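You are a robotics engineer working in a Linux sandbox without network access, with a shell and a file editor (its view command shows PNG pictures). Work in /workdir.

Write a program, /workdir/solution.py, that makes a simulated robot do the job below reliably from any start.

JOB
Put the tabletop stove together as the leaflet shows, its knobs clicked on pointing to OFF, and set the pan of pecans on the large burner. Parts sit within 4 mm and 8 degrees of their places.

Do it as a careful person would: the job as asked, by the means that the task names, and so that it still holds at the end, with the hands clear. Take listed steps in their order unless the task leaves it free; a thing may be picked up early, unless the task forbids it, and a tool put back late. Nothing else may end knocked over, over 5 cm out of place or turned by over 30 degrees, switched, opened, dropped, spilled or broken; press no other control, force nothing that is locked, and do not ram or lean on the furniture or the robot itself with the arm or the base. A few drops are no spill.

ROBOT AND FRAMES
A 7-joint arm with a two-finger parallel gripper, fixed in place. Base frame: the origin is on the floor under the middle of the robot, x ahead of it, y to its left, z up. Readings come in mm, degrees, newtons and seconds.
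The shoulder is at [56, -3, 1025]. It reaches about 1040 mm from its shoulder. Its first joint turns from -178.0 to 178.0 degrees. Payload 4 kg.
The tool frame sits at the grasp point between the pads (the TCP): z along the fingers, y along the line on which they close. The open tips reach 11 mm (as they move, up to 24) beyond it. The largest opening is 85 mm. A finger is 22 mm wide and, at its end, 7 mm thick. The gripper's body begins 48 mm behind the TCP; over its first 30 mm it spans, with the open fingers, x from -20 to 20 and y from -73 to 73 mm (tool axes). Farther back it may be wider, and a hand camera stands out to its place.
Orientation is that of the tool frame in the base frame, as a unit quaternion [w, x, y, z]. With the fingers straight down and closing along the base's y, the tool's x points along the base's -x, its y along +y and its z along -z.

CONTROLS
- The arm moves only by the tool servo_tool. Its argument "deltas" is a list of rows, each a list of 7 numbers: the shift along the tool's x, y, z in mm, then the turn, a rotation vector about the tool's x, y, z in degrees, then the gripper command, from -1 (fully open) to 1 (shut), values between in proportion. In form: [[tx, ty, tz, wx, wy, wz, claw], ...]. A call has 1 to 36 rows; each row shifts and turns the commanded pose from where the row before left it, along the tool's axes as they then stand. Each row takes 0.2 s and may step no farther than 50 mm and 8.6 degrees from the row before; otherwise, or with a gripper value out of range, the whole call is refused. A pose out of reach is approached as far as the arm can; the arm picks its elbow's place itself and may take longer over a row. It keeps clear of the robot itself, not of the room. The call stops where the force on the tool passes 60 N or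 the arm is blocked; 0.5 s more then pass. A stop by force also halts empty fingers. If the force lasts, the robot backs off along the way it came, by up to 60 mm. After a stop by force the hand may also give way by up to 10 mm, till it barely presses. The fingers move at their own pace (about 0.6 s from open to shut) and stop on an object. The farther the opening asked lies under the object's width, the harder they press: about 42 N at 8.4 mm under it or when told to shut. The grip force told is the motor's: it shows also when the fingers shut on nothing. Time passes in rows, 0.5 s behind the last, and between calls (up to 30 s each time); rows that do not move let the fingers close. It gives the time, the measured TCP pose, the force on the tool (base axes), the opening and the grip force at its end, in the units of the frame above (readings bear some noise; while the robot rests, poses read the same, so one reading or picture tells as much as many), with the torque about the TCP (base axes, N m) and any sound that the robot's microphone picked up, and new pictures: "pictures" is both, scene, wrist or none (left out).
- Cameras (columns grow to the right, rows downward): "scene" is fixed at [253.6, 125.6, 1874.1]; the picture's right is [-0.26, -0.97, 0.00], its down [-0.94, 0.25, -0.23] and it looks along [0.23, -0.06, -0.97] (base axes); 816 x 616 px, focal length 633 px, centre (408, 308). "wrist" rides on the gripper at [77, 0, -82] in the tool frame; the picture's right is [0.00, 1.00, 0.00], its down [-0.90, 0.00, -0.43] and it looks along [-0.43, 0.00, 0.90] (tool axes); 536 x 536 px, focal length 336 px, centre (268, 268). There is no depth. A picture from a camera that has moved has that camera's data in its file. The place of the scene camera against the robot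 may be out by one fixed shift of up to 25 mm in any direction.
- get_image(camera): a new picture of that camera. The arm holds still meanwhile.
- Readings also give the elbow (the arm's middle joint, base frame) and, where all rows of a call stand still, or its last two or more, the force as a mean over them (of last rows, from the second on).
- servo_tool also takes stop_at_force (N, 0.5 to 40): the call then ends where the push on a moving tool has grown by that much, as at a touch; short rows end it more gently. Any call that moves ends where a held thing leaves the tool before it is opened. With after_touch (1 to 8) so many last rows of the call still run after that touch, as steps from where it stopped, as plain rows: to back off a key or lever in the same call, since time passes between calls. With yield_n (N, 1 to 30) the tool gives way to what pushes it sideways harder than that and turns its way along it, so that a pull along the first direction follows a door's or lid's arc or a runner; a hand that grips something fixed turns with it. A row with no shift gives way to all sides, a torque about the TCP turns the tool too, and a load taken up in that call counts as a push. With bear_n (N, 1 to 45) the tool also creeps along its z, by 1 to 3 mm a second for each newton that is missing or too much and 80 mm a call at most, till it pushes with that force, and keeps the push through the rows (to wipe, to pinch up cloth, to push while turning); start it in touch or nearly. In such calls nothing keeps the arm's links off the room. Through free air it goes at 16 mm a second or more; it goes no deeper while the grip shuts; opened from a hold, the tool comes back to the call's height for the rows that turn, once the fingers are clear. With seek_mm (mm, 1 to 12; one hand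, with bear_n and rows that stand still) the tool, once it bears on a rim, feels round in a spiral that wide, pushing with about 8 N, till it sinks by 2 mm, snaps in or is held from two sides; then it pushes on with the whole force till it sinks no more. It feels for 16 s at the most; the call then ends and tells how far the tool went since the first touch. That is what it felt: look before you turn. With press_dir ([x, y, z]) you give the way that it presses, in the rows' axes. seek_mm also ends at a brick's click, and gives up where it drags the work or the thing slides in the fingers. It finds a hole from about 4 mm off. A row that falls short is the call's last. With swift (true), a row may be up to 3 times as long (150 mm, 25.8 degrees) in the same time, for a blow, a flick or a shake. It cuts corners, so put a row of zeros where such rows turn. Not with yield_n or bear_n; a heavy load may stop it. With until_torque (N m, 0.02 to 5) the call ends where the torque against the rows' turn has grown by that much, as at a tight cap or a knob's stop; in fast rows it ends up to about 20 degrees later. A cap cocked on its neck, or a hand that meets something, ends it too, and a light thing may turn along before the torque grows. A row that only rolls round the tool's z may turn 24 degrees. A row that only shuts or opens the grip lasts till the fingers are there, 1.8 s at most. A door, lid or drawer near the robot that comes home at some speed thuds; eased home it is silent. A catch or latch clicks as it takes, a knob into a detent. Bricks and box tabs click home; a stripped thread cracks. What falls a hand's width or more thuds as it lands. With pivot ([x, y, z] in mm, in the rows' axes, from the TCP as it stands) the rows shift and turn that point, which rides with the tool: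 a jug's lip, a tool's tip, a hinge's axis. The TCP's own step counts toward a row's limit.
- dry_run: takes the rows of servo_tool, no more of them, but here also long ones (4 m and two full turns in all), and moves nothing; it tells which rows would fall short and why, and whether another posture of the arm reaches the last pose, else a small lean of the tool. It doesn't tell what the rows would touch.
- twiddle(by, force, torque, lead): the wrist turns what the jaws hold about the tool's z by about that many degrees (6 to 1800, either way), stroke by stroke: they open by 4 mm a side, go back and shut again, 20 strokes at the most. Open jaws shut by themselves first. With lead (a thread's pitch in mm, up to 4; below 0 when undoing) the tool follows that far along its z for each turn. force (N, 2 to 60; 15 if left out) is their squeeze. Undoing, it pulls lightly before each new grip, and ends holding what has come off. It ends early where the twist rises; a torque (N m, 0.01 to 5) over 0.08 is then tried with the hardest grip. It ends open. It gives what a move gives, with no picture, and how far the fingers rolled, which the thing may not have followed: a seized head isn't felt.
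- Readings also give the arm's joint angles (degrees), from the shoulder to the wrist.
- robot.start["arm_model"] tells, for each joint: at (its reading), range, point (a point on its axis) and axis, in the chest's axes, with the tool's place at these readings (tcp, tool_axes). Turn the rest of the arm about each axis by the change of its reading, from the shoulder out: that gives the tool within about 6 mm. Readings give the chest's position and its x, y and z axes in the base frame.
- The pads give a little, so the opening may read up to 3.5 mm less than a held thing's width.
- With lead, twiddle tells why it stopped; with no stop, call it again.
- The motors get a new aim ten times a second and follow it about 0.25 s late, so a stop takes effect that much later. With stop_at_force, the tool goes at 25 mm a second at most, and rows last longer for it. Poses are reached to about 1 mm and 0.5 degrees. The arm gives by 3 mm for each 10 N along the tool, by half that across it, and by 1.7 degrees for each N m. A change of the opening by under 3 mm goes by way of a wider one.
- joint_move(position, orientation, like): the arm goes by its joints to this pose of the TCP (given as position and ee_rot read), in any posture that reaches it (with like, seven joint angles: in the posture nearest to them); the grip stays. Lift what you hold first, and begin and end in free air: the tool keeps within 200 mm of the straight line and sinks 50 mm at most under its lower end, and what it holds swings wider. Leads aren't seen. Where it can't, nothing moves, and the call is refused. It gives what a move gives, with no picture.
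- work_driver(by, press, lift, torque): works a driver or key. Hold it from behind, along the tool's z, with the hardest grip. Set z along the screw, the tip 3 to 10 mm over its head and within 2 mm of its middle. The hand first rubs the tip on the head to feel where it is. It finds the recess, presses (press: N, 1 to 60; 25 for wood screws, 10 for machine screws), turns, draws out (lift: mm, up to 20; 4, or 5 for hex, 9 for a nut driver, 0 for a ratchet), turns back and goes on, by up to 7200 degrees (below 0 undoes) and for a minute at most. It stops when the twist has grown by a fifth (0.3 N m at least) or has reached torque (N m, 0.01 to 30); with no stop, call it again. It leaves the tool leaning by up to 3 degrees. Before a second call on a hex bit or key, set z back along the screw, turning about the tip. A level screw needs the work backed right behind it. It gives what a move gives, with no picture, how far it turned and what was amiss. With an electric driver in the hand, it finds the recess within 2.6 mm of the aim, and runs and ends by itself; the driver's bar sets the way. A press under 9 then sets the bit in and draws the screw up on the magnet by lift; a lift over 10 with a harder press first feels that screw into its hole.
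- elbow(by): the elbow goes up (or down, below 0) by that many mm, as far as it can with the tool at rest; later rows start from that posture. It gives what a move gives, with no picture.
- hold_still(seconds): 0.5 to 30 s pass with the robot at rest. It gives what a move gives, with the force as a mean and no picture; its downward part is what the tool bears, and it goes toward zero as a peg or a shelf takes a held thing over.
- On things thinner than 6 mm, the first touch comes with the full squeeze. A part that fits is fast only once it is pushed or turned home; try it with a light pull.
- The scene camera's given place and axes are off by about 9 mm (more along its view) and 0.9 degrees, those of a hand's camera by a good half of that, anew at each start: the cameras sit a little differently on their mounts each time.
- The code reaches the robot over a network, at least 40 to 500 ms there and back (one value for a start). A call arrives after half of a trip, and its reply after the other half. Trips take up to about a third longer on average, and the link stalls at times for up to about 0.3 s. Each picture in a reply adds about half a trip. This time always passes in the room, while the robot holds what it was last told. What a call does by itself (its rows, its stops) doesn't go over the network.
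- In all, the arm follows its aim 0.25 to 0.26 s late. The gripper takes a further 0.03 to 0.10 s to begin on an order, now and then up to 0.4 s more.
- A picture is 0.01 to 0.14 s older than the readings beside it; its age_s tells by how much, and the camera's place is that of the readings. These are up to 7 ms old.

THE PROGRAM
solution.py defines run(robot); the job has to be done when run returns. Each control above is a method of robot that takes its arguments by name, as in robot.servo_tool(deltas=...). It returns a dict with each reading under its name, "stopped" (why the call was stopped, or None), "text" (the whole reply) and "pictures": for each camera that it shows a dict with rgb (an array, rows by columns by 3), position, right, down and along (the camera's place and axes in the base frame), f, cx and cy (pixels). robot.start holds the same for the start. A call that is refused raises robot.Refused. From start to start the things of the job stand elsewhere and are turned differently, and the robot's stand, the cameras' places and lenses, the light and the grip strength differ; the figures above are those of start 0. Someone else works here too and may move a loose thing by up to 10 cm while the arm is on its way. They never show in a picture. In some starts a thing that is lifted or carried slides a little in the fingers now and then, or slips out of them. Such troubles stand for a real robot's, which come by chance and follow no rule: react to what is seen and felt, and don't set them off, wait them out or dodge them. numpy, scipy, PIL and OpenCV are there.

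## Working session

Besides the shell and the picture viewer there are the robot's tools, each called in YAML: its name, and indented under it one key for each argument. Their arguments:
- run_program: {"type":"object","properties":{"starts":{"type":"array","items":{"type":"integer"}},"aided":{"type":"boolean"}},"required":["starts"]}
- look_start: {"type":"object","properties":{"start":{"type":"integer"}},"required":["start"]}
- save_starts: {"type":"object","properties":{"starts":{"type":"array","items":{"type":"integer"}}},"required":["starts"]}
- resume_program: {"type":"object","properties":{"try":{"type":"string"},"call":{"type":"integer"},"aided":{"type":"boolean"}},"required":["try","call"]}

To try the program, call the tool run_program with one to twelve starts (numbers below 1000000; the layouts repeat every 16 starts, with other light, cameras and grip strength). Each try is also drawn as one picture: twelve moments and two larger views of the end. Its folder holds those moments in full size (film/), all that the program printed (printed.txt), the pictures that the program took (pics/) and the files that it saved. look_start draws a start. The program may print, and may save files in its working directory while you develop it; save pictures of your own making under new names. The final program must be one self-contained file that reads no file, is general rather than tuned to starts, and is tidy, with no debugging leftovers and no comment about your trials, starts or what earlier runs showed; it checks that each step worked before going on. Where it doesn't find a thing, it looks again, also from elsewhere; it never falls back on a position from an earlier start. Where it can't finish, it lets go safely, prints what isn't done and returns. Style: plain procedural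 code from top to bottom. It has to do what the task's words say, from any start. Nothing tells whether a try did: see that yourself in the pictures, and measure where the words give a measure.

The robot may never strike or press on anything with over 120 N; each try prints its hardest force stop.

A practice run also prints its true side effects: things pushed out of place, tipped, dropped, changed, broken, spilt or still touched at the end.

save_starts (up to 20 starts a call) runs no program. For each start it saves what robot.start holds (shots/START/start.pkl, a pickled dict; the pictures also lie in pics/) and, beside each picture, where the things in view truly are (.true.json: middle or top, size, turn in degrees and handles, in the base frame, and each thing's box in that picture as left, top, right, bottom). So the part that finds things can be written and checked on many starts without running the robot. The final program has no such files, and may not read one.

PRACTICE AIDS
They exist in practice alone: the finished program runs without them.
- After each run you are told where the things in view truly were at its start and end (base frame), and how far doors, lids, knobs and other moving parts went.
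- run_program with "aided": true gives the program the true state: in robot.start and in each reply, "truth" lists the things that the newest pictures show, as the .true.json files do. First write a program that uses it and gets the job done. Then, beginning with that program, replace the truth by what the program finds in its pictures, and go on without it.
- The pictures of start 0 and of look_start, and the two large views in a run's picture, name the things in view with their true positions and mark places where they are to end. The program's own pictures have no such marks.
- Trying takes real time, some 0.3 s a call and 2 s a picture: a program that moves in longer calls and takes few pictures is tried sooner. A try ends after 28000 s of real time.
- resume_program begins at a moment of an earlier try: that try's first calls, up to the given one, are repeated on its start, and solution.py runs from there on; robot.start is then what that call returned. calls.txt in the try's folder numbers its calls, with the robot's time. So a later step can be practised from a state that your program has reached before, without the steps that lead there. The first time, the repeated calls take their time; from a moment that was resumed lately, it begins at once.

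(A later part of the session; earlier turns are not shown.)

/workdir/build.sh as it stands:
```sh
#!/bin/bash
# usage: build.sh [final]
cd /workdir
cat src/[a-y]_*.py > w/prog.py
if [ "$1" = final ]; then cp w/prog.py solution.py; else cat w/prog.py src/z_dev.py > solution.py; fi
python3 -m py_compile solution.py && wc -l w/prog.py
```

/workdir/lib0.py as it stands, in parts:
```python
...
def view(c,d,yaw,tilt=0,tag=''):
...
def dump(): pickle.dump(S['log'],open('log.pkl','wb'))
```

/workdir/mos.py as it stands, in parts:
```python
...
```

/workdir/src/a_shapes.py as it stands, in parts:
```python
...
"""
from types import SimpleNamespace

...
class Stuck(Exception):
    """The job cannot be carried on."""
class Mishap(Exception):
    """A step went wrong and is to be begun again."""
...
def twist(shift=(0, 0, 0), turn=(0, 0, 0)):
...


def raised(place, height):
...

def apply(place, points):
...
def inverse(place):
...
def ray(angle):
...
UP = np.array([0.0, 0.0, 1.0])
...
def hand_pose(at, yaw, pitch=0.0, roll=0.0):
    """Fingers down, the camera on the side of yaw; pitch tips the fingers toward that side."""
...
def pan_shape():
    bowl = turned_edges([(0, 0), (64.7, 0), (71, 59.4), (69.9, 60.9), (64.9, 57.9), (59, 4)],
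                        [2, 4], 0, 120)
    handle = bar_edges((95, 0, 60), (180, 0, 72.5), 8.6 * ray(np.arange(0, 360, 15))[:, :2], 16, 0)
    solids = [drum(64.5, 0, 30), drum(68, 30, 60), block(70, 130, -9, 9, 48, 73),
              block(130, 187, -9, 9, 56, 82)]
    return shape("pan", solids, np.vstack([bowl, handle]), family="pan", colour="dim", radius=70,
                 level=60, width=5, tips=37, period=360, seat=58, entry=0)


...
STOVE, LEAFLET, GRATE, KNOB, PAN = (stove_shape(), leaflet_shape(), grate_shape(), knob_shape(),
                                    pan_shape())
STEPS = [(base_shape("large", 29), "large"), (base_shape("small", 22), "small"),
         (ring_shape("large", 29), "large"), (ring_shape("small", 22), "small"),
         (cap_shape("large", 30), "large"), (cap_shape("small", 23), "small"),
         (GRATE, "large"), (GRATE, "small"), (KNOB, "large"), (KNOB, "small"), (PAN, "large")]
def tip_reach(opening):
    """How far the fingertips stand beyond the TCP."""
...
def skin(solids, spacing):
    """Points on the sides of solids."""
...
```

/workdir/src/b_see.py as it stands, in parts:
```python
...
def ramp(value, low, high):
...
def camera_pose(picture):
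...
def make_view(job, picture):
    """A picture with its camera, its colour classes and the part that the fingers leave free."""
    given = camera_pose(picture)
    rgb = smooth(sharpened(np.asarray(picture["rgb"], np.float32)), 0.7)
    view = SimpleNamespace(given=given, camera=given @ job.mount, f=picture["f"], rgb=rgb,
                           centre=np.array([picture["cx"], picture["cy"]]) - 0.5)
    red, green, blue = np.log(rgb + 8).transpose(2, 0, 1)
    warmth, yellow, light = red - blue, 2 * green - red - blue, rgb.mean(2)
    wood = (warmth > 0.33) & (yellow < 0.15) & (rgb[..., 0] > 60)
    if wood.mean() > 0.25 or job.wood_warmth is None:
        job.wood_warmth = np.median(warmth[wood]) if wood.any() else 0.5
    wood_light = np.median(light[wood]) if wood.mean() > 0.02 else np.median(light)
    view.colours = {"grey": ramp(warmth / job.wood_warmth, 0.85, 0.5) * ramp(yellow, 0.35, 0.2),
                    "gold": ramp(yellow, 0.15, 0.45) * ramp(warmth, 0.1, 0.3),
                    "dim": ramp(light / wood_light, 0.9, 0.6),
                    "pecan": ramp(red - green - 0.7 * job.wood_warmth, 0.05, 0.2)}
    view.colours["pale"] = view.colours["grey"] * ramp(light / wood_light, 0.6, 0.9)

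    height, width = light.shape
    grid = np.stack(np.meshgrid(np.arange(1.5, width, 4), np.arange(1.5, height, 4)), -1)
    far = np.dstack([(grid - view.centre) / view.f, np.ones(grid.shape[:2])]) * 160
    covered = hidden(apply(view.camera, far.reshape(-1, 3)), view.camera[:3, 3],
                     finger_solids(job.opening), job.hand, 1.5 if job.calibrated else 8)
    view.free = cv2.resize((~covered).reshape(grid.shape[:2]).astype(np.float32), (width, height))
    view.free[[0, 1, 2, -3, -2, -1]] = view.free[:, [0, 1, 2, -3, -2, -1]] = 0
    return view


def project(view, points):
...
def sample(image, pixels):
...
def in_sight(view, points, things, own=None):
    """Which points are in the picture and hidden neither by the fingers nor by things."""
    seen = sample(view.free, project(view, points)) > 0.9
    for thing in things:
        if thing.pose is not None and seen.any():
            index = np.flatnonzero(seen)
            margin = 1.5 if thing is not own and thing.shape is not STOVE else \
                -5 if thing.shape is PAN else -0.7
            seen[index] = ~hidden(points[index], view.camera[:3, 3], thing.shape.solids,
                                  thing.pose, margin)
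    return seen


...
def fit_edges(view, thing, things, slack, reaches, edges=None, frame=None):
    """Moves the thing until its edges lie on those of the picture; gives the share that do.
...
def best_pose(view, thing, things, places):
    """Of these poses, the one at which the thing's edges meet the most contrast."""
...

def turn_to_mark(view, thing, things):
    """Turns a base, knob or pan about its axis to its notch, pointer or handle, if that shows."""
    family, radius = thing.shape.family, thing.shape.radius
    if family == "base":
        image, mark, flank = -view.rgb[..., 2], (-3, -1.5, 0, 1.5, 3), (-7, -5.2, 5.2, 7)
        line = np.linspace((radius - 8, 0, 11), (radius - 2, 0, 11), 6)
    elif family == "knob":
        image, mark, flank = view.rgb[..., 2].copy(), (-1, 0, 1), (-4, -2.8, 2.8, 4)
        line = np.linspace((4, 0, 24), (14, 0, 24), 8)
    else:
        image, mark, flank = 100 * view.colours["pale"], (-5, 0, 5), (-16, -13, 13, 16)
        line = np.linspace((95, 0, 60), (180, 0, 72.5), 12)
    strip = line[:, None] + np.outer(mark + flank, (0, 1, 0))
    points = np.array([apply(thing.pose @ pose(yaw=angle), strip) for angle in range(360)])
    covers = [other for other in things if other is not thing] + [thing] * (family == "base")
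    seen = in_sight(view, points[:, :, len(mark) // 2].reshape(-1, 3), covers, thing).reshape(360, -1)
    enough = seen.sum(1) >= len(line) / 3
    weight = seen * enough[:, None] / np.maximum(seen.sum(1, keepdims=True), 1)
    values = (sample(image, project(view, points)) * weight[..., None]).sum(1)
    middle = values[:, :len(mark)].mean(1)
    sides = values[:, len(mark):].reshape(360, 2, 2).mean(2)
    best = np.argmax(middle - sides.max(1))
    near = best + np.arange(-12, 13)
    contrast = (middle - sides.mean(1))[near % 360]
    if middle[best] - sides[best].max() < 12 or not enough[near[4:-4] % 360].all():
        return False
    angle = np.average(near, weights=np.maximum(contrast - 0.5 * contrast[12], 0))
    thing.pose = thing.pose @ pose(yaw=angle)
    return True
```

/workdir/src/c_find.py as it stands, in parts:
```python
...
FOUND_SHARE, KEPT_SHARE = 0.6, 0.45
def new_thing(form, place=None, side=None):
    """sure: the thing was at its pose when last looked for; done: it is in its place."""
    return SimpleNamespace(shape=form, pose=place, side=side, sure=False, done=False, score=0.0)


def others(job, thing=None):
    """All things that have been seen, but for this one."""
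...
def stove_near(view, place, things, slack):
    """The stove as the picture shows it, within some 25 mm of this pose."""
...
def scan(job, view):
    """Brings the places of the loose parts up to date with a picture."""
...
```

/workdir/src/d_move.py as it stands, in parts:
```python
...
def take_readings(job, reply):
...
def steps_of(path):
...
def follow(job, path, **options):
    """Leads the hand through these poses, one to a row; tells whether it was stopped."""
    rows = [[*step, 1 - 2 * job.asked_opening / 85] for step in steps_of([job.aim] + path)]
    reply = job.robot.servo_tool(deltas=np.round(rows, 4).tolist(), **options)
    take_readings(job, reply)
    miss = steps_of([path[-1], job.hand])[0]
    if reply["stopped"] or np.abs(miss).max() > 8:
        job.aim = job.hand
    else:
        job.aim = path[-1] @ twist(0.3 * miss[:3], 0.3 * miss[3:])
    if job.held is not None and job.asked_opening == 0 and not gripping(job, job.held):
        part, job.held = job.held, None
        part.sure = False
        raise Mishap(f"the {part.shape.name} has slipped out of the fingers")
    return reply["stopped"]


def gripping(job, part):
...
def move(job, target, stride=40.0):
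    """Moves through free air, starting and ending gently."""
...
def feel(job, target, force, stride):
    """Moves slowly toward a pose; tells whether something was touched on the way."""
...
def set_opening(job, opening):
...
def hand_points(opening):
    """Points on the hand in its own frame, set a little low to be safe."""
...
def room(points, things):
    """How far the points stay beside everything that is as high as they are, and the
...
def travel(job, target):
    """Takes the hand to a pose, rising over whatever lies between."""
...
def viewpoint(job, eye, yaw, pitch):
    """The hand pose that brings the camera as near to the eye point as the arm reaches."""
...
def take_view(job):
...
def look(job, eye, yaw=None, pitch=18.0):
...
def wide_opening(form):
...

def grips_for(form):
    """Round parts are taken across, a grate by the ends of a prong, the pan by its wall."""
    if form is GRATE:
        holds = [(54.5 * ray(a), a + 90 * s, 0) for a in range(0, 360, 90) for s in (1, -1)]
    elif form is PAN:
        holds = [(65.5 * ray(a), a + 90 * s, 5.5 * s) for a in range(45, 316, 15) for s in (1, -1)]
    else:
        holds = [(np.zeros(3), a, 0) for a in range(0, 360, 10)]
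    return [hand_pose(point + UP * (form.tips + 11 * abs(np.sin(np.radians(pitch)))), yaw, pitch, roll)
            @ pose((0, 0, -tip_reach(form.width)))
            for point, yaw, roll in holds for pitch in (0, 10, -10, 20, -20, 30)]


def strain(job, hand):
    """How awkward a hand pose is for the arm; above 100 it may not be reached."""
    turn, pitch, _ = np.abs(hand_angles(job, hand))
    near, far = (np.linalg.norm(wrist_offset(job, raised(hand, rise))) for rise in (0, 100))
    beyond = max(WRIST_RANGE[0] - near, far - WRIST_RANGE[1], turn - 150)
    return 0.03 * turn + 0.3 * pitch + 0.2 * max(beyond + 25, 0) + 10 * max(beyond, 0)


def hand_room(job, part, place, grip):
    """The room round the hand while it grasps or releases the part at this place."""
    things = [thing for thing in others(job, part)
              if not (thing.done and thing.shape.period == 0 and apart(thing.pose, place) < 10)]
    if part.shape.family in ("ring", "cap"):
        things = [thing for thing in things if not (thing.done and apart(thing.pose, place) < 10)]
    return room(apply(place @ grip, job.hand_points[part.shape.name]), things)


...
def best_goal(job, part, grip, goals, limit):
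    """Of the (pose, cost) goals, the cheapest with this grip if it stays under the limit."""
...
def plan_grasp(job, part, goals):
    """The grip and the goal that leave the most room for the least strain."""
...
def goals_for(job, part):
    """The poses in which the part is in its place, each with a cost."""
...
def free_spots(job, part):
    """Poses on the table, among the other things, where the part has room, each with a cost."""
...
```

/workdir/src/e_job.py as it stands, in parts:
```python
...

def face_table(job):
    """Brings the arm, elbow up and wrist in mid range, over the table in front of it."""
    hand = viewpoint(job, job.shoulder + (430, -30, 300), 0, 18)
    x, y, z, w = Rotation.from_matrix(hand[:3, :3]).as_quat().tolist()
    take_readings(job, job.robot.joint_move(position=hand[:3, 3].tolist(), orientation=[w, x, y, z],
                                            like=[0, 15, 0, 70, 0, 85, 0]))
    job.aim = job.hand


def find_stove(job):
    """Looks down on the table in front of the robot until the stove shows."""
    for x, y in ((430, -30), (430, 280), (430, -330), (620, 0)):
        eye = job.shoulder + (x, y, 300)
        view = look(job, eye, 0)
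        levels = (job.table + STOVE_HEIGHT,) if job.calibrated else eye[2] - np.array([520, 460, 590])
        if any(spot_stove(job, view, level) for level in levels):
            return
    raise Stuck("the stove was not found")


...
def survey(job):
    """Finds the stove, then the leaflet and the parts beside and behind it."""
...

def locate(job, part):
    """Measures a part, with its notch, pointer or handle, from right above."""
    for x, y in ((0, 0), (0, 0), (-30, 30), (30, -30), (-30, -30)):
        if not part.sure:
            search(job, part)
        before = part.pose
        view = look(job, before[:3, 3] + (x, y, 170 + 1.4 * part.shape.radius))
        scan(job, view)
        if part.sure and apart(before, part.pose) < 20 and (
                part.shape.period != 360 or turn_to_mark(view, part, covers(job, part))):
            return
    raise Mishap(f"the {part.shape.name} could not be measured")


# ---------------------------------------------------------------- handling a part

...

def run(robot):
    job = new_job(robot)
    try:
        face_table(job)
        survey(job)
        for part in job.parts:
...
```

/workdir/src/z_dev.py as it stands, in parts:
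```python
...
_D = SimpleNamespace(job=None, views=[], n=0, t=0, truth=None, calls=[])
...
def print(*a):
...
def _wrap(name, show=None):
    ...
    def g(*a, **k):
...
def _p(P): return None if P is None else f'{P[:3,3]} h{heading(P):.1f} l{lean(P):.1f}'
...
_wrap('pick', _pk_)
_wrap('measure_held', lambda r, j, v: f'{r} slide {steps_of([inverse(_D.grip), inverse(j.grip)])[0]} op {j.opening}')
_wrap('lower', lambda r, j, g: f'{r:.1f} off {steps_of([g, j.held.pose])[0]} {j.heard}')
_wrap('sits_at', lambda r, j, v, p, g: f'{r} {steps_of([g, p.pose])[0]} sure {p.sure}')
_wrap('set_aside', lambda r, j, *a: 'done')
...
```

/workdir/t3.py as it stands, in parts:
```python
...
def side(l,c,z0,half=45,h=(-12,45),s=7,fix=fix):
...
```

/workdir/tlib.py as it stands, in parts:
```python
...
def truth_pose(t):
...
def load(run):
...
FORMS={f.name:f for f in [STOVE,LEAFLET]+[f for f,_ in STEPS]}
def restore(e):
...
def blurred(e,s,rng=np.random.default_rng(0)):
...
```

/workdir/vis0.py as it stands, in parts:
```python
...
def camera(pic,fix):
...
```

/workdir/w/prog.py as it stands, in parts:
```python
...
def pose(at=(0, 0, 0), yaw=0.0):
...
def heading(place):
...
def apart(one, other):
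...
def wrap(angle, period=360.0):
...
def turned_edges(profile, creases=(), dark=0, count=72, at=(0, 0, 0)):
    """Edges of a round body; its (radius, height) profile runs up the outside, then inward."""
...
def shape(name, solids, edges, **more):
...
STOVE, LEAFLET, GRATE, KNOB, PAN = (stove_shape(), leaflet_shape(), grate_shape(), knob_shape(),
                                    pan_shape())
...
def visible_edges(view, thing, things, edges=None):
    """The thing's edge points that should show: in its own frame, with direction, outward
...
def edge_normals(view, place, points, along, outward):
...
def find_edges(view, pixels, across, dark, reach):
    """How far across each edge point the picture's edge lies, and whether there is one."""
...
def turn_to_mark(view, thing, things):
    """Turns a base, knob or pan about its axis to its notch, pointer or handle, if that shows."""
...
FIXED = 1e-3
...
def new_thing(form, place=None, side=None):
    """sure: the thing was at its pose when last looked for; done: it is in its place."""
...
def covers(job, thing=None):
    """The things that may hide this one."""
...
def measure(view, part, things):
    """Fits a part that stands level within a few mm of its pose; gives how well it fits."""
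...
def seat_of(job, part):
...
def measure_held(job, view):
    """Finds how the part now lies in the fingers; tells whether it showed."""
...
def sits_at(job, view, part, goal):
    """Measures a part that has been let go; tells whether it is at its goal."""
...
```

View /workdir/w/o.png

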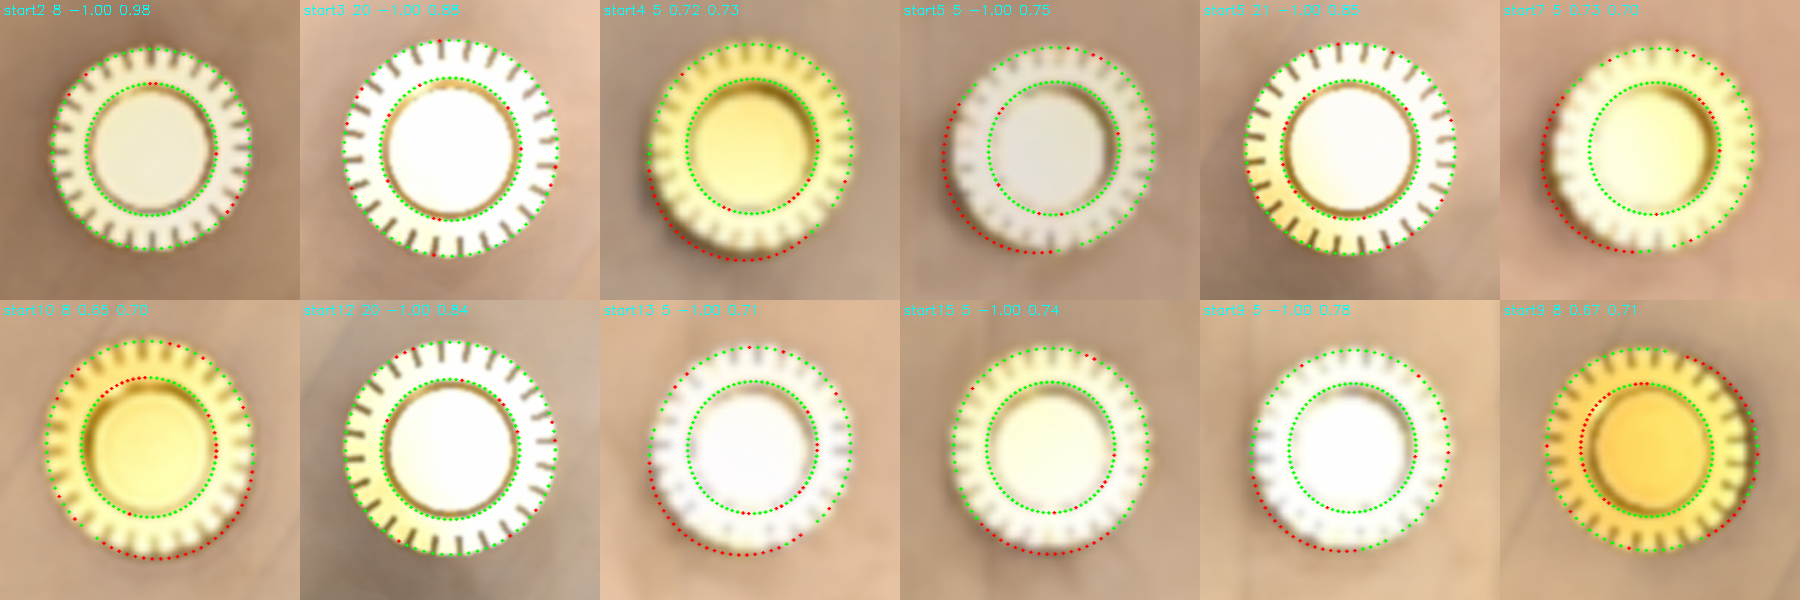

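```bash
cd /workdir && cat > mkmark.py <<'E'
from tlib import *
M=[]
for d in sorted(glob.glob('runs/0[1-9]*_*')):
    if not glob.glob(d+'/log.pkl'): continue
    V=load(d)['views']
    for i,e in enumerate(V):
        if not e['truth']: continue
        todo=[t for t in e['things'][2:] if not t[4]]
        if todo and FORMS[todo[0][0]].family in('base','knob') and any(c in e['caller'][:2] for c in('locate','bring_above','pick','put_in_place')): M.append((d[5:],i,e))
pickle.dump(M,open('w/mark.pkl','wb')); print(len(M))
E
python3 mkmark.py; cat > t_mark.py <<'E'
from tlib import *
import collections
M=pickle.load(open('w/mark.pkl','rb')); acc=collections.defaultdict(list); last=None
for d,i,e in M:
    job,v=restore(blurred(e,float(sys.argv[1]) if d[-2:] not in('10','t8','t7') else 0)); part=[p for p in job.parts if not p.done][0]
    if part.shape.family!=sys.argv[2]: continue
    kind=[c for c in('locate','bring_above','pick','put_in_place') if c in e['caller'][:2]][0]
    t=min([t for t in e['truth'] if t['name'].endswith(part.shape.name)],key=lambda t:np.linalg.norm(part.pose[:2,3]-t['centre'][:2])); T=truth_pose(t)
    if apart(T,part.pose)>10: continue
    ok=True
    if kind in('locate','pick'):
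        sc=measure(v,part,covers(job,part)); ok=turn_to_mark(v,part,covers(job,part))
    elif kind=='bring_above': ok=measure_held(job,v)
    else: sits_at(job,v,part,seat_of(job,part)); ok=part.sure
    err=wrap(heading(part.pose)-heading(T)); acc[kind].append(err if ok else np.nan)
    if len(sys.argv)>3: print('\n'+d+' '+part.side if (d,part.side)!=last else '',f'{kind[:4]} {heading(T):.0f} ({err:+.1f}{"" if ok else "x"})',end=''); last=(d,part.side)
print()
for k,a in acc.items(): a=np.array(a); print(k,len(a),'fail',np.isnan(a).sum(),'mean',np.nanmean(a).round(1),'rms',np.sqrt(np.nanmean(a**2)).round(1),'max',np.nanmax(abs(a)).round(1))
E
python3 t_mark.py 0 base v; python3 t_mark.py 0 knob
```

```text
243

010_start1 large loca 169 (+0.1) pick 169 (-0.0) brin -180 (+0.2) put_ -179 (-0.5)
010_start1 small loca 178 (+0.3) pick 178 (+0.0) brin -179 (-0.5) put_ -179 (-0.5)
010_start2 large loca 173 (-0.6) pick 173 (-0.5) brin -7 (-0.4) put_ -7 (-0.8)
010_start2 small loca 178 (-0.6) pick 178 (-0.8) brin -3 (-4.5) put_ -4 (-3.6)
010_start3 large loca -132 (+0.2) pick -132 (-0.7) brin -180 (+0.2) put_ -180 (+0.1)
010_start3 small loca -169 (+0.4) pick -169 (+0.8) brin -180 (+0.1) put_ -180 (-0.0)
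010_start4 large loca -24 (-0.5) pick -24 (-0.5x) brin -176 (-0.3) put_ -176 (-0.3)
010_start4 small loca 27 (+0.0) pick 27 (+0.6) brin -177 (+0.5) put_ -176 (-0.1)
010_start5 large loca -9 (-0.1) pick -9 (-0.3) brin -176 (-3.6) put_ -177 (-2.7)
010_start5 small loca -172 (-0.3) pick -172 (-1.1) brin -180 (+0.3) put_ -180 (+0.3)
010_start6 large loca 175 (-0.4) pick 175 (-0.5) loca 174 (-0.2) pick 174 (-0.3) brin -180 (-0.0) put_ -180 (+0.2)
010_start6 small loca -160 (+0.2) pick -160 (+0.1) brin -180 (+0.1) put_ -180 (+0.1)
010_start7 large loca -92 (-0.2) pick -92 (-0.6) brin 178 (-0.3) brin 178 (-0.3) put_ 178 (-0.3)
010_start7 small loca 176 (+0.2) pick 176 (-0.3) brin 178 (-0.5) put_ 178 (-0.5)
010_start8 large loca -92 (+0.5) pick -92 (+0.2) brin -180 (+0.5) put_ -180 (+0.1)
010_start8 small loca -121 (-0.3) pick -121 (-0.5) brin -180 (+0.2) put_ -180 (+0.2)
011_start10 large loca 171 (-0.2) pick 171 (-1.1) brin -179 (-0.2) put_ -179 (-0.2)
011_start10 small loca 174 (+0.2) pick 174 (+0.0) brin -179 (-0.0) put_ -179 (-0.0)
011_start11 large loca 154 (+0.1) pick 154 (-0.1) brin -179 (+0.2) put_ -179 (+0.3)
011_start11 small loca 7 (-0.0) pick 7 (+0.4) brin -178 (-0.3) put_ -178 (-0.6)
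011_start12 large loca 172 (-0.2) pick 172 (-0.7) brin -180 (+0.0) put_ -180 (+0.3)
011_start12 small loca -93 (-0.8) pick -93 (-0.2) brin -179 (-0.6) put_ -180 (+0.3)
011_start13 large loca 175 (+0.2) pick 175 (+0.4) brin -180 (-0.1) put_ -180 (-0.0)
011_start13 small loca 139 (+0.7) pick 139 (+0.5) brin -180 (-0.1) put_ -180 (-0.0)
011_start15 large loca 175 (+0.7) pick 175 (+0.2) brin 175 (+4.0) put_ 176 (+3.1)
011_start15 small loca 90 (+0.7) pick 90 (+0.7) brin 179 (+0.3) put_ 179 (+0.1)
011_start9 large loca -177 (+0.3) pick -177 (-0.4) brin -178 (+0.3) put_ -178 (+0.5)
011_start9 small loca 80 (-0.6) pick 80 (-0.6x) brin -177 (-0.4) put_ -177 (-0.6)
locate 29 fail 0 mean -0.0 rms 0.4 max 0.8
pick 29 fail 2 mean -0.2 rms 0.5 max 1.1
bring_above 29 fail 0 mean -0.2 rms 1.3 max 4.5
put_in_place 28 fail 0 mean -0.2 rms 1.1 max 3.6

locate 35 fail 0 mean 0.1 rms 0.9 max 3.5
pick 28 fail 0 mean 0.1 rms 1.1 max 2.1
bring_above 36 fail 0 mean 0.0 rms 2.1 max 4.2
put_in_place 28 fail 0 mean 0.6 rms 1.1 max 2.3
```

```bash
cd /workdir && python3 - <<'E'
p='/workdir/src/b_see.py'; s=open(p).read()
s=s.replace('''    thing.pose = thing.pose @ pose(yaw=angle)
    return True''','''    thing.pose = thing.pose @ pose(yaw=angle)
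    if family == "knob" and seen[best].all():
        thing.pose = thing.pose @ pose(yaw=pointer_slant(view, thing))
    return True''')
s=s.replace('''def turn_to_mark(''','''def pointer_slant(view, knob):
    """The angle between the knob's x axis and the white line on its top."""
    x, y = np.arange(3.5, 13.6, 0.5), np.arange(-4, 4.1, 0.2)
    top = np.dstack(np.meshgrid(x, y, [24.0], indexing="ij"))
    blue = sample(view.rgb, project(view, apply(knob.pose, top)))[..., 2]
    weight = np.maximum(blue - (blue.max(1) + np.maximum(blue[:, 0], blue[:, -1]))[:, None] / 2, 1e-6)
    return np.clip(np.degrees(np.polyfit(x, weight @ y / weight.sum(1), 1)[0]), -8, 8)


def turn_to_mark(''')
s=s.replace('''    view.colours = {"grey": ramp(warmth / job.wood_warmth, 0.85, 0.5) * ramp(yellow, 0.35, 0.2),
                    "gold": ramp(yellow, 0.15, 0.45) * ramp(warmth, 0.1, 0.3),
                    "dim": ramp(light / wood_light, 0.9, 0.6),
                    "pecan": ramp(red - green - 0.7 * job.wood_warmth, 0.05, 0.2)}
    view.colours["pale"] = view.colours["grey"] * ramp(light / wood_light, 0.6, 0.9)
''','''    cool = ramp(warmth / job.wood_warmth, 0.85, 0.5)
    grey = cool * ramp(yellow, 0.35, 0.2)
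    view.colours = {"grey": grey, "pale": grey * ramp(light / wood_light, 0.6, 0.9),
                    "dim": ramp(light / wood_light, 0.9, 0.6),
                    "gold": np.maximum(ramp(yellow, 0.15, 0.45) * ramp(warmth, 0.1, 0.3),
                                       cool * ramp(light / wood_light, 1.1, 1.35))}
''')
open(p,'w').write(s)
p='/workdir/src/a_shapes.py'; s=open(p).read()
s=s.replace("(64.7, 0), (71, 59.4), (69.9, 60.9)","(64.7, 0), (70.8, 59.2), (69.9, 60.9)")
open(p,'w').write(s)
E
./build.sh; python3 t_mark.py 0 knob;  python3 t_mark.py 1.0 knob; cat > t_score.py <<'E'
from tlib import *
import collections
S=pickle.load(open('w/set.pkl','rb')); fam=sys.argv[1:]
acc=collections.defaultdict(list)
for s in S:
    T=[new_thing(FORMS[n],P) for n,P,k in s['things']]; v=None
    for t,(n,P,k) in zip(T,s['things']):
        if not k or t.shape.family not in fam: continue
        if v is None: v=SimpleNamespace(rgb=s['rgb'].astype(np.float32),free=s['free'].astype(np.float32)/255,camera=s['camera'],f=s['f'],centre=s['centre'])
        sight=v.camera[:3,3]-t.pose[:3,3]; dist=np.linalg.norm(sight); ang=np.degrees(np.arccos(sight[2]/dist))
        near=[o for o in T if o is not t and (apart(o.pose,t.pose)<200 or o.shape is STOVE)]
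        sc=fit_edges(v,t,near,[3,3,FIXED,FIXED,FIXED,2 if t.shape.family in('grate','pan') else FIXED],(4,3,2,1.5))
        acc[n,('top' if ang<10 else 'mid' if ang<30 else 'obl'),'far' if dist>400 else 'near'].append(sc)
for k in sorted(acc): print(k,len(acc[k]),np.percentile(acc[k],[0,10,50]))
E
python3 t_score.py pan knob
```

```text
1238 w/prog.py

locate 35 fail 0 mean 0.1 rms 0.7 max 3.5
pick 28 fail 0 mean -0.0 rms 0.3 max 0.7
bring_above 36 fail 0 mean -0.2 rms 0.7 max 1.5
put_in_place 28 fail 0 mean 0.1 rms 0.5 max 1.3

locate 35 fail 0 mean 0.1 rms 0.8 max 3.9
pick 28 fail 0 mean 0.0 rms 0.3 max 0.7
bring_above 36 fail 0 mean -0.2 rms 0.8 max 1.9
put_in_place 28 fail 0 mean 0.2 rms 0.5 max 1.3
('knob', 'mid', 'far') 27 [0.77 0.84 0.88]
('knob', 'mid', 'near') 86 [0.61 0.78 0.85]
('knob', 'obl', 'far') 6 [0.7  0.71 0.85]
('knob', 'obl', 'near') 61 [0.69 0.72 0.84]
('knob', 'top', 'far') 4 [0.78 0.82 0.93]
('knob', 'top', 'near') 32 [0.61 0.75 0.86]
('pan', 'mid', 'far') 15 [0.47 0.54 0.65]
('pan', 'mid', 'near') 19 [0.56 0.59 0.64]
('pan', 'top', 'far') 2 [0.65 0.65 0.66]
('pan', 'top', 'near') 25 [0.59 0.62 0.7 ]
```

```bash
cd /workdir && cat > t_pan2.py <<'E'
from tlib import *
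import collections
S=pickle.load(open('w/set.pkl','rb'))
acc=collections.defaultdict(list)
floor=turned_edges([(64.9,57.9),(float(sys.argv[1]),float(sys.argv[2])),(0,4)],[1],0,120)
PAN.edges=np.vstack([PAN.edges,floor])
for s in S:
    T=[new_thing(FORMS[n],P) for n,P,k in s['things']]
    for t,(n,P,k) in zip(T,s['things']):
        if not k or t.shape is not PAN: continue
        v=SimpleNamespace(rgb=s['rgb'].astype(np.float32),free=s['free'].astype(np.float32)/255,camera=s['camera'],f=s['f'],centre=s['centre'])
        sight=v.camera[:3,3]-t.pose[:3,3]; dist=np.linalg.norm(sight); ang=np.degrees(np.arccos(sight[2]/dist))
        near=[o for o in T if o is not t and (apart(o.pose,t.pose)<200 or o.shape is STOVE)]
        sc=fit_edges(v,t,near,[3,3,FIXED,FIXED,FIXED,2],(4,3,2,1.5))
        P,al,ou,da=visible_edges(v,t,near); px,ac=edge_normals(v,t.pose,P,al,ou); o,f=find_edges(v,px,ac,da,1.5); ok=f&(abs(o)<.8)
        r=np.hypot(P[:,0],P[:,1]).round(1); r[r>80]=99
        for rr in set(r): acc[float(rr),('top' if ang<10 else 'mid'),'far' if dist>400 else 'near'].append(((r==rr).sum(),ok[r==rr].mean(),f[r==rr].mean(),np.median(o[r==rr])))
for k in sorted(acc): print(k,len(acc[k]),np.mean(acc[k],0))
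E
python3 t_pan2.py 59 4
```

```text
(64.7, 'mid', 'far') 9 [31.11  0.55  0.64 -0.26]
(64.7, 'mid', 'near') 18 [22.39  0.44  0.63  0.16]
(64.9, 'mid', 'far') 15 [109.8    0.75   0.79   0.06]
(64.9, 'mid', 'near') 19 [102.32   0.86   0.88  -0.16]
(64.9, 'top', 'far') 2 [120.     0.8    0.85   0.22]
(64.9, 'top', 'near') 25 [120.     0.9    0.9   -0.16]
(69.9, 'mid', 'far') 6 [12.33  0.77  0.82 -0.3 ]
(69.9, 'mid', 'near') 19 [34.37  0.28  0.54  0.26]
(69.9, 'top', 'near') 2 [19.    0.42  0.58 -0.24]
(70.8, 'mid', 'far') 15 [102.73   0.51   0.74  -0.48]
(70.8, 'mid', 'near') 19 [65.84  0.57  0.69 -0.02]
(70.8, 'top', 'far') 2 [120.     0.52   0.72  -0.63]
(70.8, 'top', 'near') 25 [118.32   0.48   0.69   0.16]
(99.0, 'mid', 'far') 15 [27.93  0.82  0.84 -0.05]
(99.0, 'mid', 'near') 17 [12.47  0.83  0.89 -0.15]
(99.0, 'top', 'far') 2 [32.    0.73  0.77 -0.14]
(99.0, 'top', 'near') 24 [21.46  0.88  0.88 -0.11]
```

```bash
cd /workdir && cp -r src src_bak1 && python3 - <<'E'
p='/workdir/src/a_shapes.py'; s=open(p).read()
a=s.index('    bowl = turned_edges'); b=s.index('    handle = bar_edges')
s=s[:a]+'''    bowl = np.vstack([turned_edges([(0, 0), (64.7, 0), (70.8, 59.2)], count=60),
                      turned_edges([(69.9, 60.9), (64.9, 57.9), (59, 4)], [1], count=120)])
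'''+s[b:]
s=s.replace("level=60, width=5, tips=37, period=360, seat=58, entry=0)","level=60, width=5, tips=37, period=360, seat=58, entry=18)")
open(p,'w').write(s)

p='/workdir/src/d_move.py'; s=open(p).read()
a=s.index('def grips_for'); b=s.index('def strain')
s=s[:a]+'''def grips_for(form):
    """Round parts are taken across, a grate by the ends of a prong, the pan by its wall."""
    if form is GRATE:
        holds = [(54.5 * ray(a), a + 90 * s, 0) for a in range(0, 360, 90) for s in (1, -1)]
    elif form is PAN:
        holds = [(66.5 * ray(a), a + 90 * s, 5.5 * s) for a in range(45, 316, 15) for s in (1, -1)]
    else:
        holds = [(np.zeros(3), a, 0) for a in range(0, 360, 10)]
    grips = []
    for pitch in (0, 10, -10, 20, -20, 30, 40):
        depth = 11 if form is PAN else 0
        height = form.tips + max(depth, 11 * abs(np.sin(np.radians(pitch))))
        grips += [hand_pose(point + UP * height, yaw, pitch, roll)
                  @ pose((0, 0, depth - tip_reach(form.width))) for point, yaw, roll in holds]
    return grips


'''+s[b:]
a=s.index('    things = [thing for thing in others(job, part)\n              if not (thing.done'); b=s.index('    return room(apply(place @ grip')
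s=s[:a]+'''    things = [thing for thing in others(job, part)
              if not (thing.done and apart(thing.pose, place) < 10
                      and {thing.shape.family, part.shape.family} & {"ring", "cap"})]
'''+s[b:]
s=s.replace('''        part.sure = False
        raise Mishap(f"the {part.shape.name} has slipped''','''        part.pose, part.sure = pose((*part.pose[:2, 3], job.table)), False
        raise Mishap(f"the {part.shape.name} has slipped''')
open(p,'w').write(s)

p='/workdir/src/b_see.py'; s=open(p).read()
s=s.replace('''            margin = 1.5 if thing is not own and thing.shape is not STOVE else \\
                -5 if thing.shape is PAN else -0.7
''','''            margin = 1.5
            if thing is own or thing.shape is STOVE:
                margin = -5 if thing.shape is PAN else -0.7
''')
open(p,'w').write(s)

p='/workdir/src/c_find.py'; s=open(p).read()
s=s.replace('''    return SimpleNamespace(shape=form, pose=place, side=side, sure=False, done=False, score=0.0)''','''    return SimpleNamespace(shape=form, pose=place, side=side, sure=False, done=False, score=0.0,
                           tries=0)''')
open(p,'w').write(s)

p='/workdir/src/e_job.py'; s=open(p).read()
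a=s.index('def face_table'); b=s.index('def find_stove')
s=s[:a]+'''def face_table(job):
    """Brings the arm, elbow up and wrist in mid range, over the table in front of it."""
    hand = viewpoint(job, job.shoulder + (430, -30, 300), 0, 18)
    x, y, z, w = Rotation.from_matrix(hand[:3, :3]).as_quat().tolist()
    try:
        reply = job.robot.joint_move(position=hand[:3, 3].tolist(), orientation=[w, x, y, z],
                                     like=[0, 15, 0, 70, 0, 85, 0])
    except job.robot.Refused:
        return move(job, raised(job.aim, max(hand[2, 3] - job.aim[2, 3], 0)))
    take_readings(job, reply)
    job.aim = job.hand


'''+s[b:]
a=s.index('# ---------------------------------------------------------------- handling a part')
s=s[:a]+'''def review(job):
    """Checks from above that the stove and what has been put on it are where they should be."""
    before = job.stove.pose
    view = look(job, before[:3, 3] + (30, 0, 360))
    seen = stove_near(view, before, covers(job, job.stove), (10, 10, FIXED, FIXED, FIXED, 3))
    if seen.score < KEPT_SHARE:
        find_stove(job)
    elif apart(seen.pose, before) > 3:
        job.stove.pose = seen.pose
    placed = [part for part in job.parts if part.done]
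    for part in placed:
        part.pose = job.stove.pose @ inverse(before) @ part.pose
    for part in placed:
        covered = any(other.side == part.side and other.shape.family == COVERED_BY.get(part.shape.family)
                      for other in placed)
        if not covered and not stands_at(view, part, covers(job, part)):
            part.done = sits_at(job, look_down_on(job, part), part, part.pose)


# ---------------------------------------------------------------- handling a part

APPROACH = 80.0
COVERED_BY = {"base": "ring", "ring": "cap", "cap": "grate", "grate": "pan"}


def stands_at(view, part, things):
    """Whether the picture shows the part where it is thought to be."""
    seen = new_thing(part.shape, part.pose)
    seen.score = measure(view, seen, things)
    part.score = seen.score
    return seen.score > KEPT_SHARE and apart(seen.pose, part.pose) < 4


def pick(job, part, grip):
    """Grasps a part, looking at it from just above and again between the open fingers."""
    form, planned = part.shape, part.pose
    gap = hand_room(job, part, planned, grip)[0]
    job.asked_opening = wide_opening(form)
    travel(job, raised(planned @ grip, APPROACH))
    scan(job, take_view(job))
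    if not part.sure or np.abs(steps_of([planned, part.pose])).max() > 4:
        raise Mishap(f"the {form.name} has been moved")
    if hand_room(job, part, part.pose, grip)[0] < min(gap - 3, 3):
        raise Mishap(f"something has come too near the {form.name}")
    target = part.pose @ grip
    if feel(job, raised(target, 25), 5, 5) or feel(job, target, 5, 2.5):
        raise Mishap(f"the fingers met something on the way to the {form.name}")
    if part.tries <= 3 and not stands_at(take_view(job), part, covers(job, part)):
        raise Mishap(f"the {form.name} is not between the fingers")
    set_opening(job, 0)
    if not gripping(job, part):
        raise Mishap(f"the fingers did not close on the {form.name}")
    job.held, job.grip = part, inverse(part.pose) @ job.hand
    job.grip = job.grip @ pose((0, (inverse(job.grip) @ grip)[1, 3], 0))


def measure_held(job, view):
    """Finds how the part now lies in the fingers; tells whether it showed."""
    part, things = job.held, covers(job, job.held)
    pads = job.hand @ pose((0, 0, tip_reach(job.opening) - 6))
    slides = [pads @ twist((x, 0, z), (0, turn, 0)) @ inverse(pads) @ part.pose
              for x in range(-12, 13, 2) for z in range(-4, 11, 2) for turn in range(-18, 19, 3)]
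    slack = (4, 1, 4, 1.5, 4, 2 if part.shape is GRATE else FIXED)
    fits = [new_thing(part.shape, place)
            for place in (part.pose, best_pose(view, part, things, slides))]
    for fit in fits:
        fit.score = fit_edges(view, fit, things, slack, (5, 3, 2, 1.5),
                              frame=inverse(fit.pose) @ pads)
    fit = fits[int(fits[1].score > fits[0].score + 0.05)]
    part.score = fit.score
    if fit.score < KEPT_SHARE:
        return False
    if part.shape is KNOB:
        turn_to_mark(view, fit, things)
    part.pose, job.grip = fit.pose, inverse(fit.pose) @ job.hand
    return True


def bring_above(job, goal):
    """Holds the part level right above its goal, allowing for any slide in the fingers.
    The pan sags a little and rights itself when it is set down."""
    part = job.held
    above = raised(goal, part.shape.entry + 22)
    for _ in range(3):
        travel(job, above @ job.grip)
        if part.shape is not PAN and not measure_held(job, take_view(job)):
            raise Mishap(f"the {part.shape.name} does not lie right in the fingers")
        if np.abs(steps_of([part.pose, above])).max() < 4:
            break
    if hand_room(job, part, goal, job.grip)[0] < 0.5 or strain(job, goal @ job.grip) > 150:
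        raise Mishap(f"the {part.shape.name} has slid too far in the fingers")
    move(job, raised(goal, part.shape.entry + 8) @ job.grip)


def lower(job, goal):
    """Lowers the held part until it bears; tells whether it has gone home."""
    part, form, job.heard = job.held, job.held.shape, ""
    touched = feel(job, raised(goal, -8) @ job.grip, 6 if form.period == 0 else 9, 1.6)
    if form is not KNOB:
        return part.pose[2, 3] - goal[2, 3] < (form.entry if form is PAN else 3.5)
    if "snap" not in job.heard:
        feel(job, raised(job.aim, -8), 14, 0.7)
    return "snap" in job.heard


def release(job):
    part, job.held = job.held, None
    set_opening(job, wide_opening(part.shape))
    move(job, raised(job.aim, APPROACH))


def sits_at(job, view, part, goal):
    """Measures a part that has been let go; tells whether it is at its goal."""
    form, things = part.shape, covers(job, part)
    tilt = 1 if form is PAN else 4
    slack = (4, 4, 4, tilt, tilt, 4 if form.radius > 50 else FIXED)
    near = [pose((x, y, 0)) @ goal for x in range(-14, 15, 2) for y in range(-14, 15, 2)]
    fits = [new_thing(form, place)
            for place in (goal, part.pose, best_pose(view, new_thing(form, goal), things, near))]
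    for fit in fits:
        fit.score = fit_edges(view, fit, things, slack, (5, 3, 2, 1.5))
    fit = max(fits, key=lambda fit: fit.score)
    part.score = fit.score
    part.sure = fit.score > KEPT_SHARE
    if not part.sure or (form is KNOB and not turn_to_mark(view, fit, things)):
        return False
    part.pose = fit.pose
    miss = steps_of([place @ pose(UP * form.level) for place in (goal, fit.pose)])[0]
    return np.linalg.norm(miss[:3]) < 2.8 and np.abs(miss[3:5 if form is PAN else 6]).max() < 5


def set_aside(job, goal=None):
    """Puts what the hand holds down on a free spot of the table."""
    part = job.held
    if goal is None:
        goal = best_goal(job, part, job.grip, free_spots(job, part), 150)[0]
    if goal is None:
        raise Stuck(f"there is no room to put the {part.shape.name} down")
    travel(job, raised(goal, 45) @ job.grip)
    feel(job, raised(goal, -10) @ job.grip, 7, 2)
    release(job)
    part.pose = goal


def clear_way(job, part, blocker):
    """Moves a loose part that lies over or against the one that is wanted."""
    locate(job, blocker)
    plan = plan_grasp(job, blocker, free_spots(job, blocker))
    if plan is None or hand_room(job, blocker, blocker.pose, plan[0])[0] < 0:
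        raise Mishap(f"the {blocker.shape.name} cannot be moved off the {part.shape.name}")
    pick(job, blocker, plan[0])
    set_aside(job, plan[1])


def take_nearer_twin(job, part):
    """Grates and knobs are alike: lets the one that lies nearer go to this side."""
    seat = seat_of(job, part)
    for twin in job.parts:
        if (twin.shape is part.shape and twin.sure and part.sure and not twin.done
                and apart(twin.pose, seat) < apart(part.pose, seat)):
            part.pose, twin.pose = twin.pose, part.pose


def put_in_place(job, part):
    """Takes a part from where it lies to its place and checks that it sits there."""
    form = part.shape
    take_nearer_twin(job, part)
    locate(job, part)
    grip, goal = plan_grasp(job, part, goals_for(job, part))
    loose = [other for other in job.parts if other is not part and other.sure and not other.done]
    gap, blocker = room(apply(part.pose, skin(form.solids, 6)) + UP * 8, loose)
    if gap < 1:
        return clear_way(job, part, blocker)
    gap, blocker = hand_room(job, part, part.pose, grip)
    if gap < 2 and any(blocker is other for other in loose):
        return clear_way(job, part, blocker)
    if gap < -3:
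        raise Mishap(f"the {form.name} lies too near the {blocker.shape.name}")
    if strain(job, part.pose @ grip) > 200:
        raise Mishap(f"the {form.name} lies out of reach")

    pick(job, part, grip)
    for _ in range(3):
        bring_above(job, goal)
        if lower(job, goal):
            break
    else:
        raise Mishap(f"the {form.name} does not go home")
    release(job)
    part.done = (sits_at(job, take_view(job), part, goal)
                 or sits_at(job, look_down_on(job, part), part, goal))
    if not part.done:
        raise Mishap(f"the {form.name} does not sit right")


def free_hand(job):
    """Sets down whatever is held, and lifts the open hand clear."""
    if job.held is not None:
        set_aside(job)
    if job.asked_opening == 0:
        set_opening(job, min(job.opening + 20, 85))
    if job.table is not None and job.aim[2, 3] < job.table + 170:
        move(job, raised(job.aim, job.table + 170 - job.aim[2, 3]))


# ---------------------------------------------------------------- the job

def new_job(robot):
    start = robot.start
    job = SimpleNamespace(robot=robot, held=None, grip=None, heard="", asked_opening=85,
                          table=None, mount=np.eye(4), calibrated=False, wood_warmth=None,
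                          stove=new_thing(STOVE), leaflet=new_thing(LEAFLET),
                          parts=[new_thing(form, side=side) for form, side in STEPS])
    take_readings(job, start)
    job.aim = job.hand
    job.shoulder = np.add(start["chest position"], (*start["arm_model"]["point"][0][:2], 0))
    job.lens = inverse(job.hand) @ camera_pose(start["pictures"]["wrist"])
    job.hand_points = {form.name: np.vstack([hand_points(form.width),
                                             hand_points(wide_opening(form))])
                       for form, _ in STEPS}
    return job


def assemble(job):
    """Puts the parts in place in the leaflet's order, beginning a step again if it goes wrong."""
    doubtful = False
    for _ in range(60):
        try:
            free_hand(job)
            if doubtful or all(part.done for part in job.parts):
                doubtful = False
                review(job)
            part = next((part for part in job.parts if not part.done), None)
            if part is None:
                return
            part.tries += 1
            if part.tries > 10:
                raise Stuck(f"the {part.shape.name} could not be put in its place")
            put_in_place(job, part)
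        except Mishap as mishap:
            print(f"Again: {mishap}.")
            doubtful = True
    raise Stuck("too much went wrong")


def let_go(job):
    """Leaves the hand empty and clear; if there is no free spot, sets things down where it is."""
    try:
        free_hand(job)
    except (Stuck, Mishap):
        if job.held is not None:
            feel(job, raised(job.aim, job.table - 10 - job.held.pose[2, 3]), 7, 4)
            release(job)


def run(robot):
    job = new_job(robot)
    try:
        face_table(job)
        survey(job)
        assemble(job)
        print("The stove is together and the pan stands on the large burner.")
    except (Stuck, Mishap, robot.Refused) as trouble:
        print(f"Stopped: {trouble}.")
        with suppress(Mishap, robot.Refused):
            let_go(job)
        print("Not in place:", ", ".join(part.shape.name for part in job.parts if not part.done))
'''
s=s.replace('''def locate(job, part):''','''def look_down_on(job, part, x=0, y=0):
    return look(job, part.pose[:3, 3] + (x, y, 170 + 1.4 * part.shape.radius))


def locate(job, part):''').replace('''        view = look(job, before[:3, 3] + (x, y, 170 + 1.4 * part.shape.radius))''','''        view = look_down_on(job, part, x, y)''')
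open(p,'w').write(s)
p='/workdir/src/a_shapes.py'; s=open(p).read()
s=s.replace("from types import","from contextlib import suppress\nfrom types import")
open(p,'w').write(s)
p='/workdir/src/z_dev.py'; s=open(p).read()
s=s.replace("""f'{r} slide {steps_of([inverse(_D.grip), inverse(j.grip)])[0]} op {j.opening}')""","""f'{r} sc {j.held.score:.2f} slide {steps_of([inverse(_D.grip), inverse(j.grip)])[0]} op {j.opening}')""")
s=s.replace("""f'{r:.1f} off {steps_of([g, j.held.pose])[0]} {j.heard}')""","""f'{j.held.pose[2,3]-g[2,3]:.1f} {r} off {steps_of([g, j.held.pose])[0]} {j.heard}')
_wrap('stands_at', lambda r, v, p, t: f'{r} sc {p.score:.2f} {p.shape.name}')
_wrap('review', lambda r, j: f'{_p(j.stove.pose)} {[int(p.done) for p in j.parts]}')""")
s=s.replace("""f'{r} {steps_of([g, p.pose])[0]} sure {p.sure}')""","""f'{r} sc {p.score:.2f} {steps_of([g, p.pose])[0]} {p.shape.name}')""")
s=s.replace("""def run(robot):
    t0""","""def run(robot):
    t0""")
open(p,'w').write(s)
E
./build.sh; python3 t_score.py pan; python3 t_held.py 0 grate; python3 -c "
import pickle; S=pickle.load(open('shots/100/start.pkl','rb')); print(S['arm_model']['point'][:2], S['chest position'])"
```

```text
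1314 w/prog.py
('pan', 'mid', 'far') 15 [0.38 0.44 0.77]
('pan', 'mid', 'near') 19 [0.69 0.74 0.81]
('pan', 'top', 'far') 2 [0.75 0.76 0.78]
('pan', 'top', 'near') 25 [0.79 0.81 0.9 ]
011_start15 39 grate False 0.44 err [ 0.  -2.4  7.9] yaw 0.0 lean 0.4/5 slide [ 0.  0.  0. -0.  0.  0.]
grate 32 score [0.44 0.75 0.82] mean [-0.2 -0.1  0.3  0.  -0.1] max [1.2 2.4 7.9 0.7 4.6]
[[60.0, 0.0, -128.4], [55.2, -2.5, 0.0]] [-0.1, -0.0, 1025.0]
```

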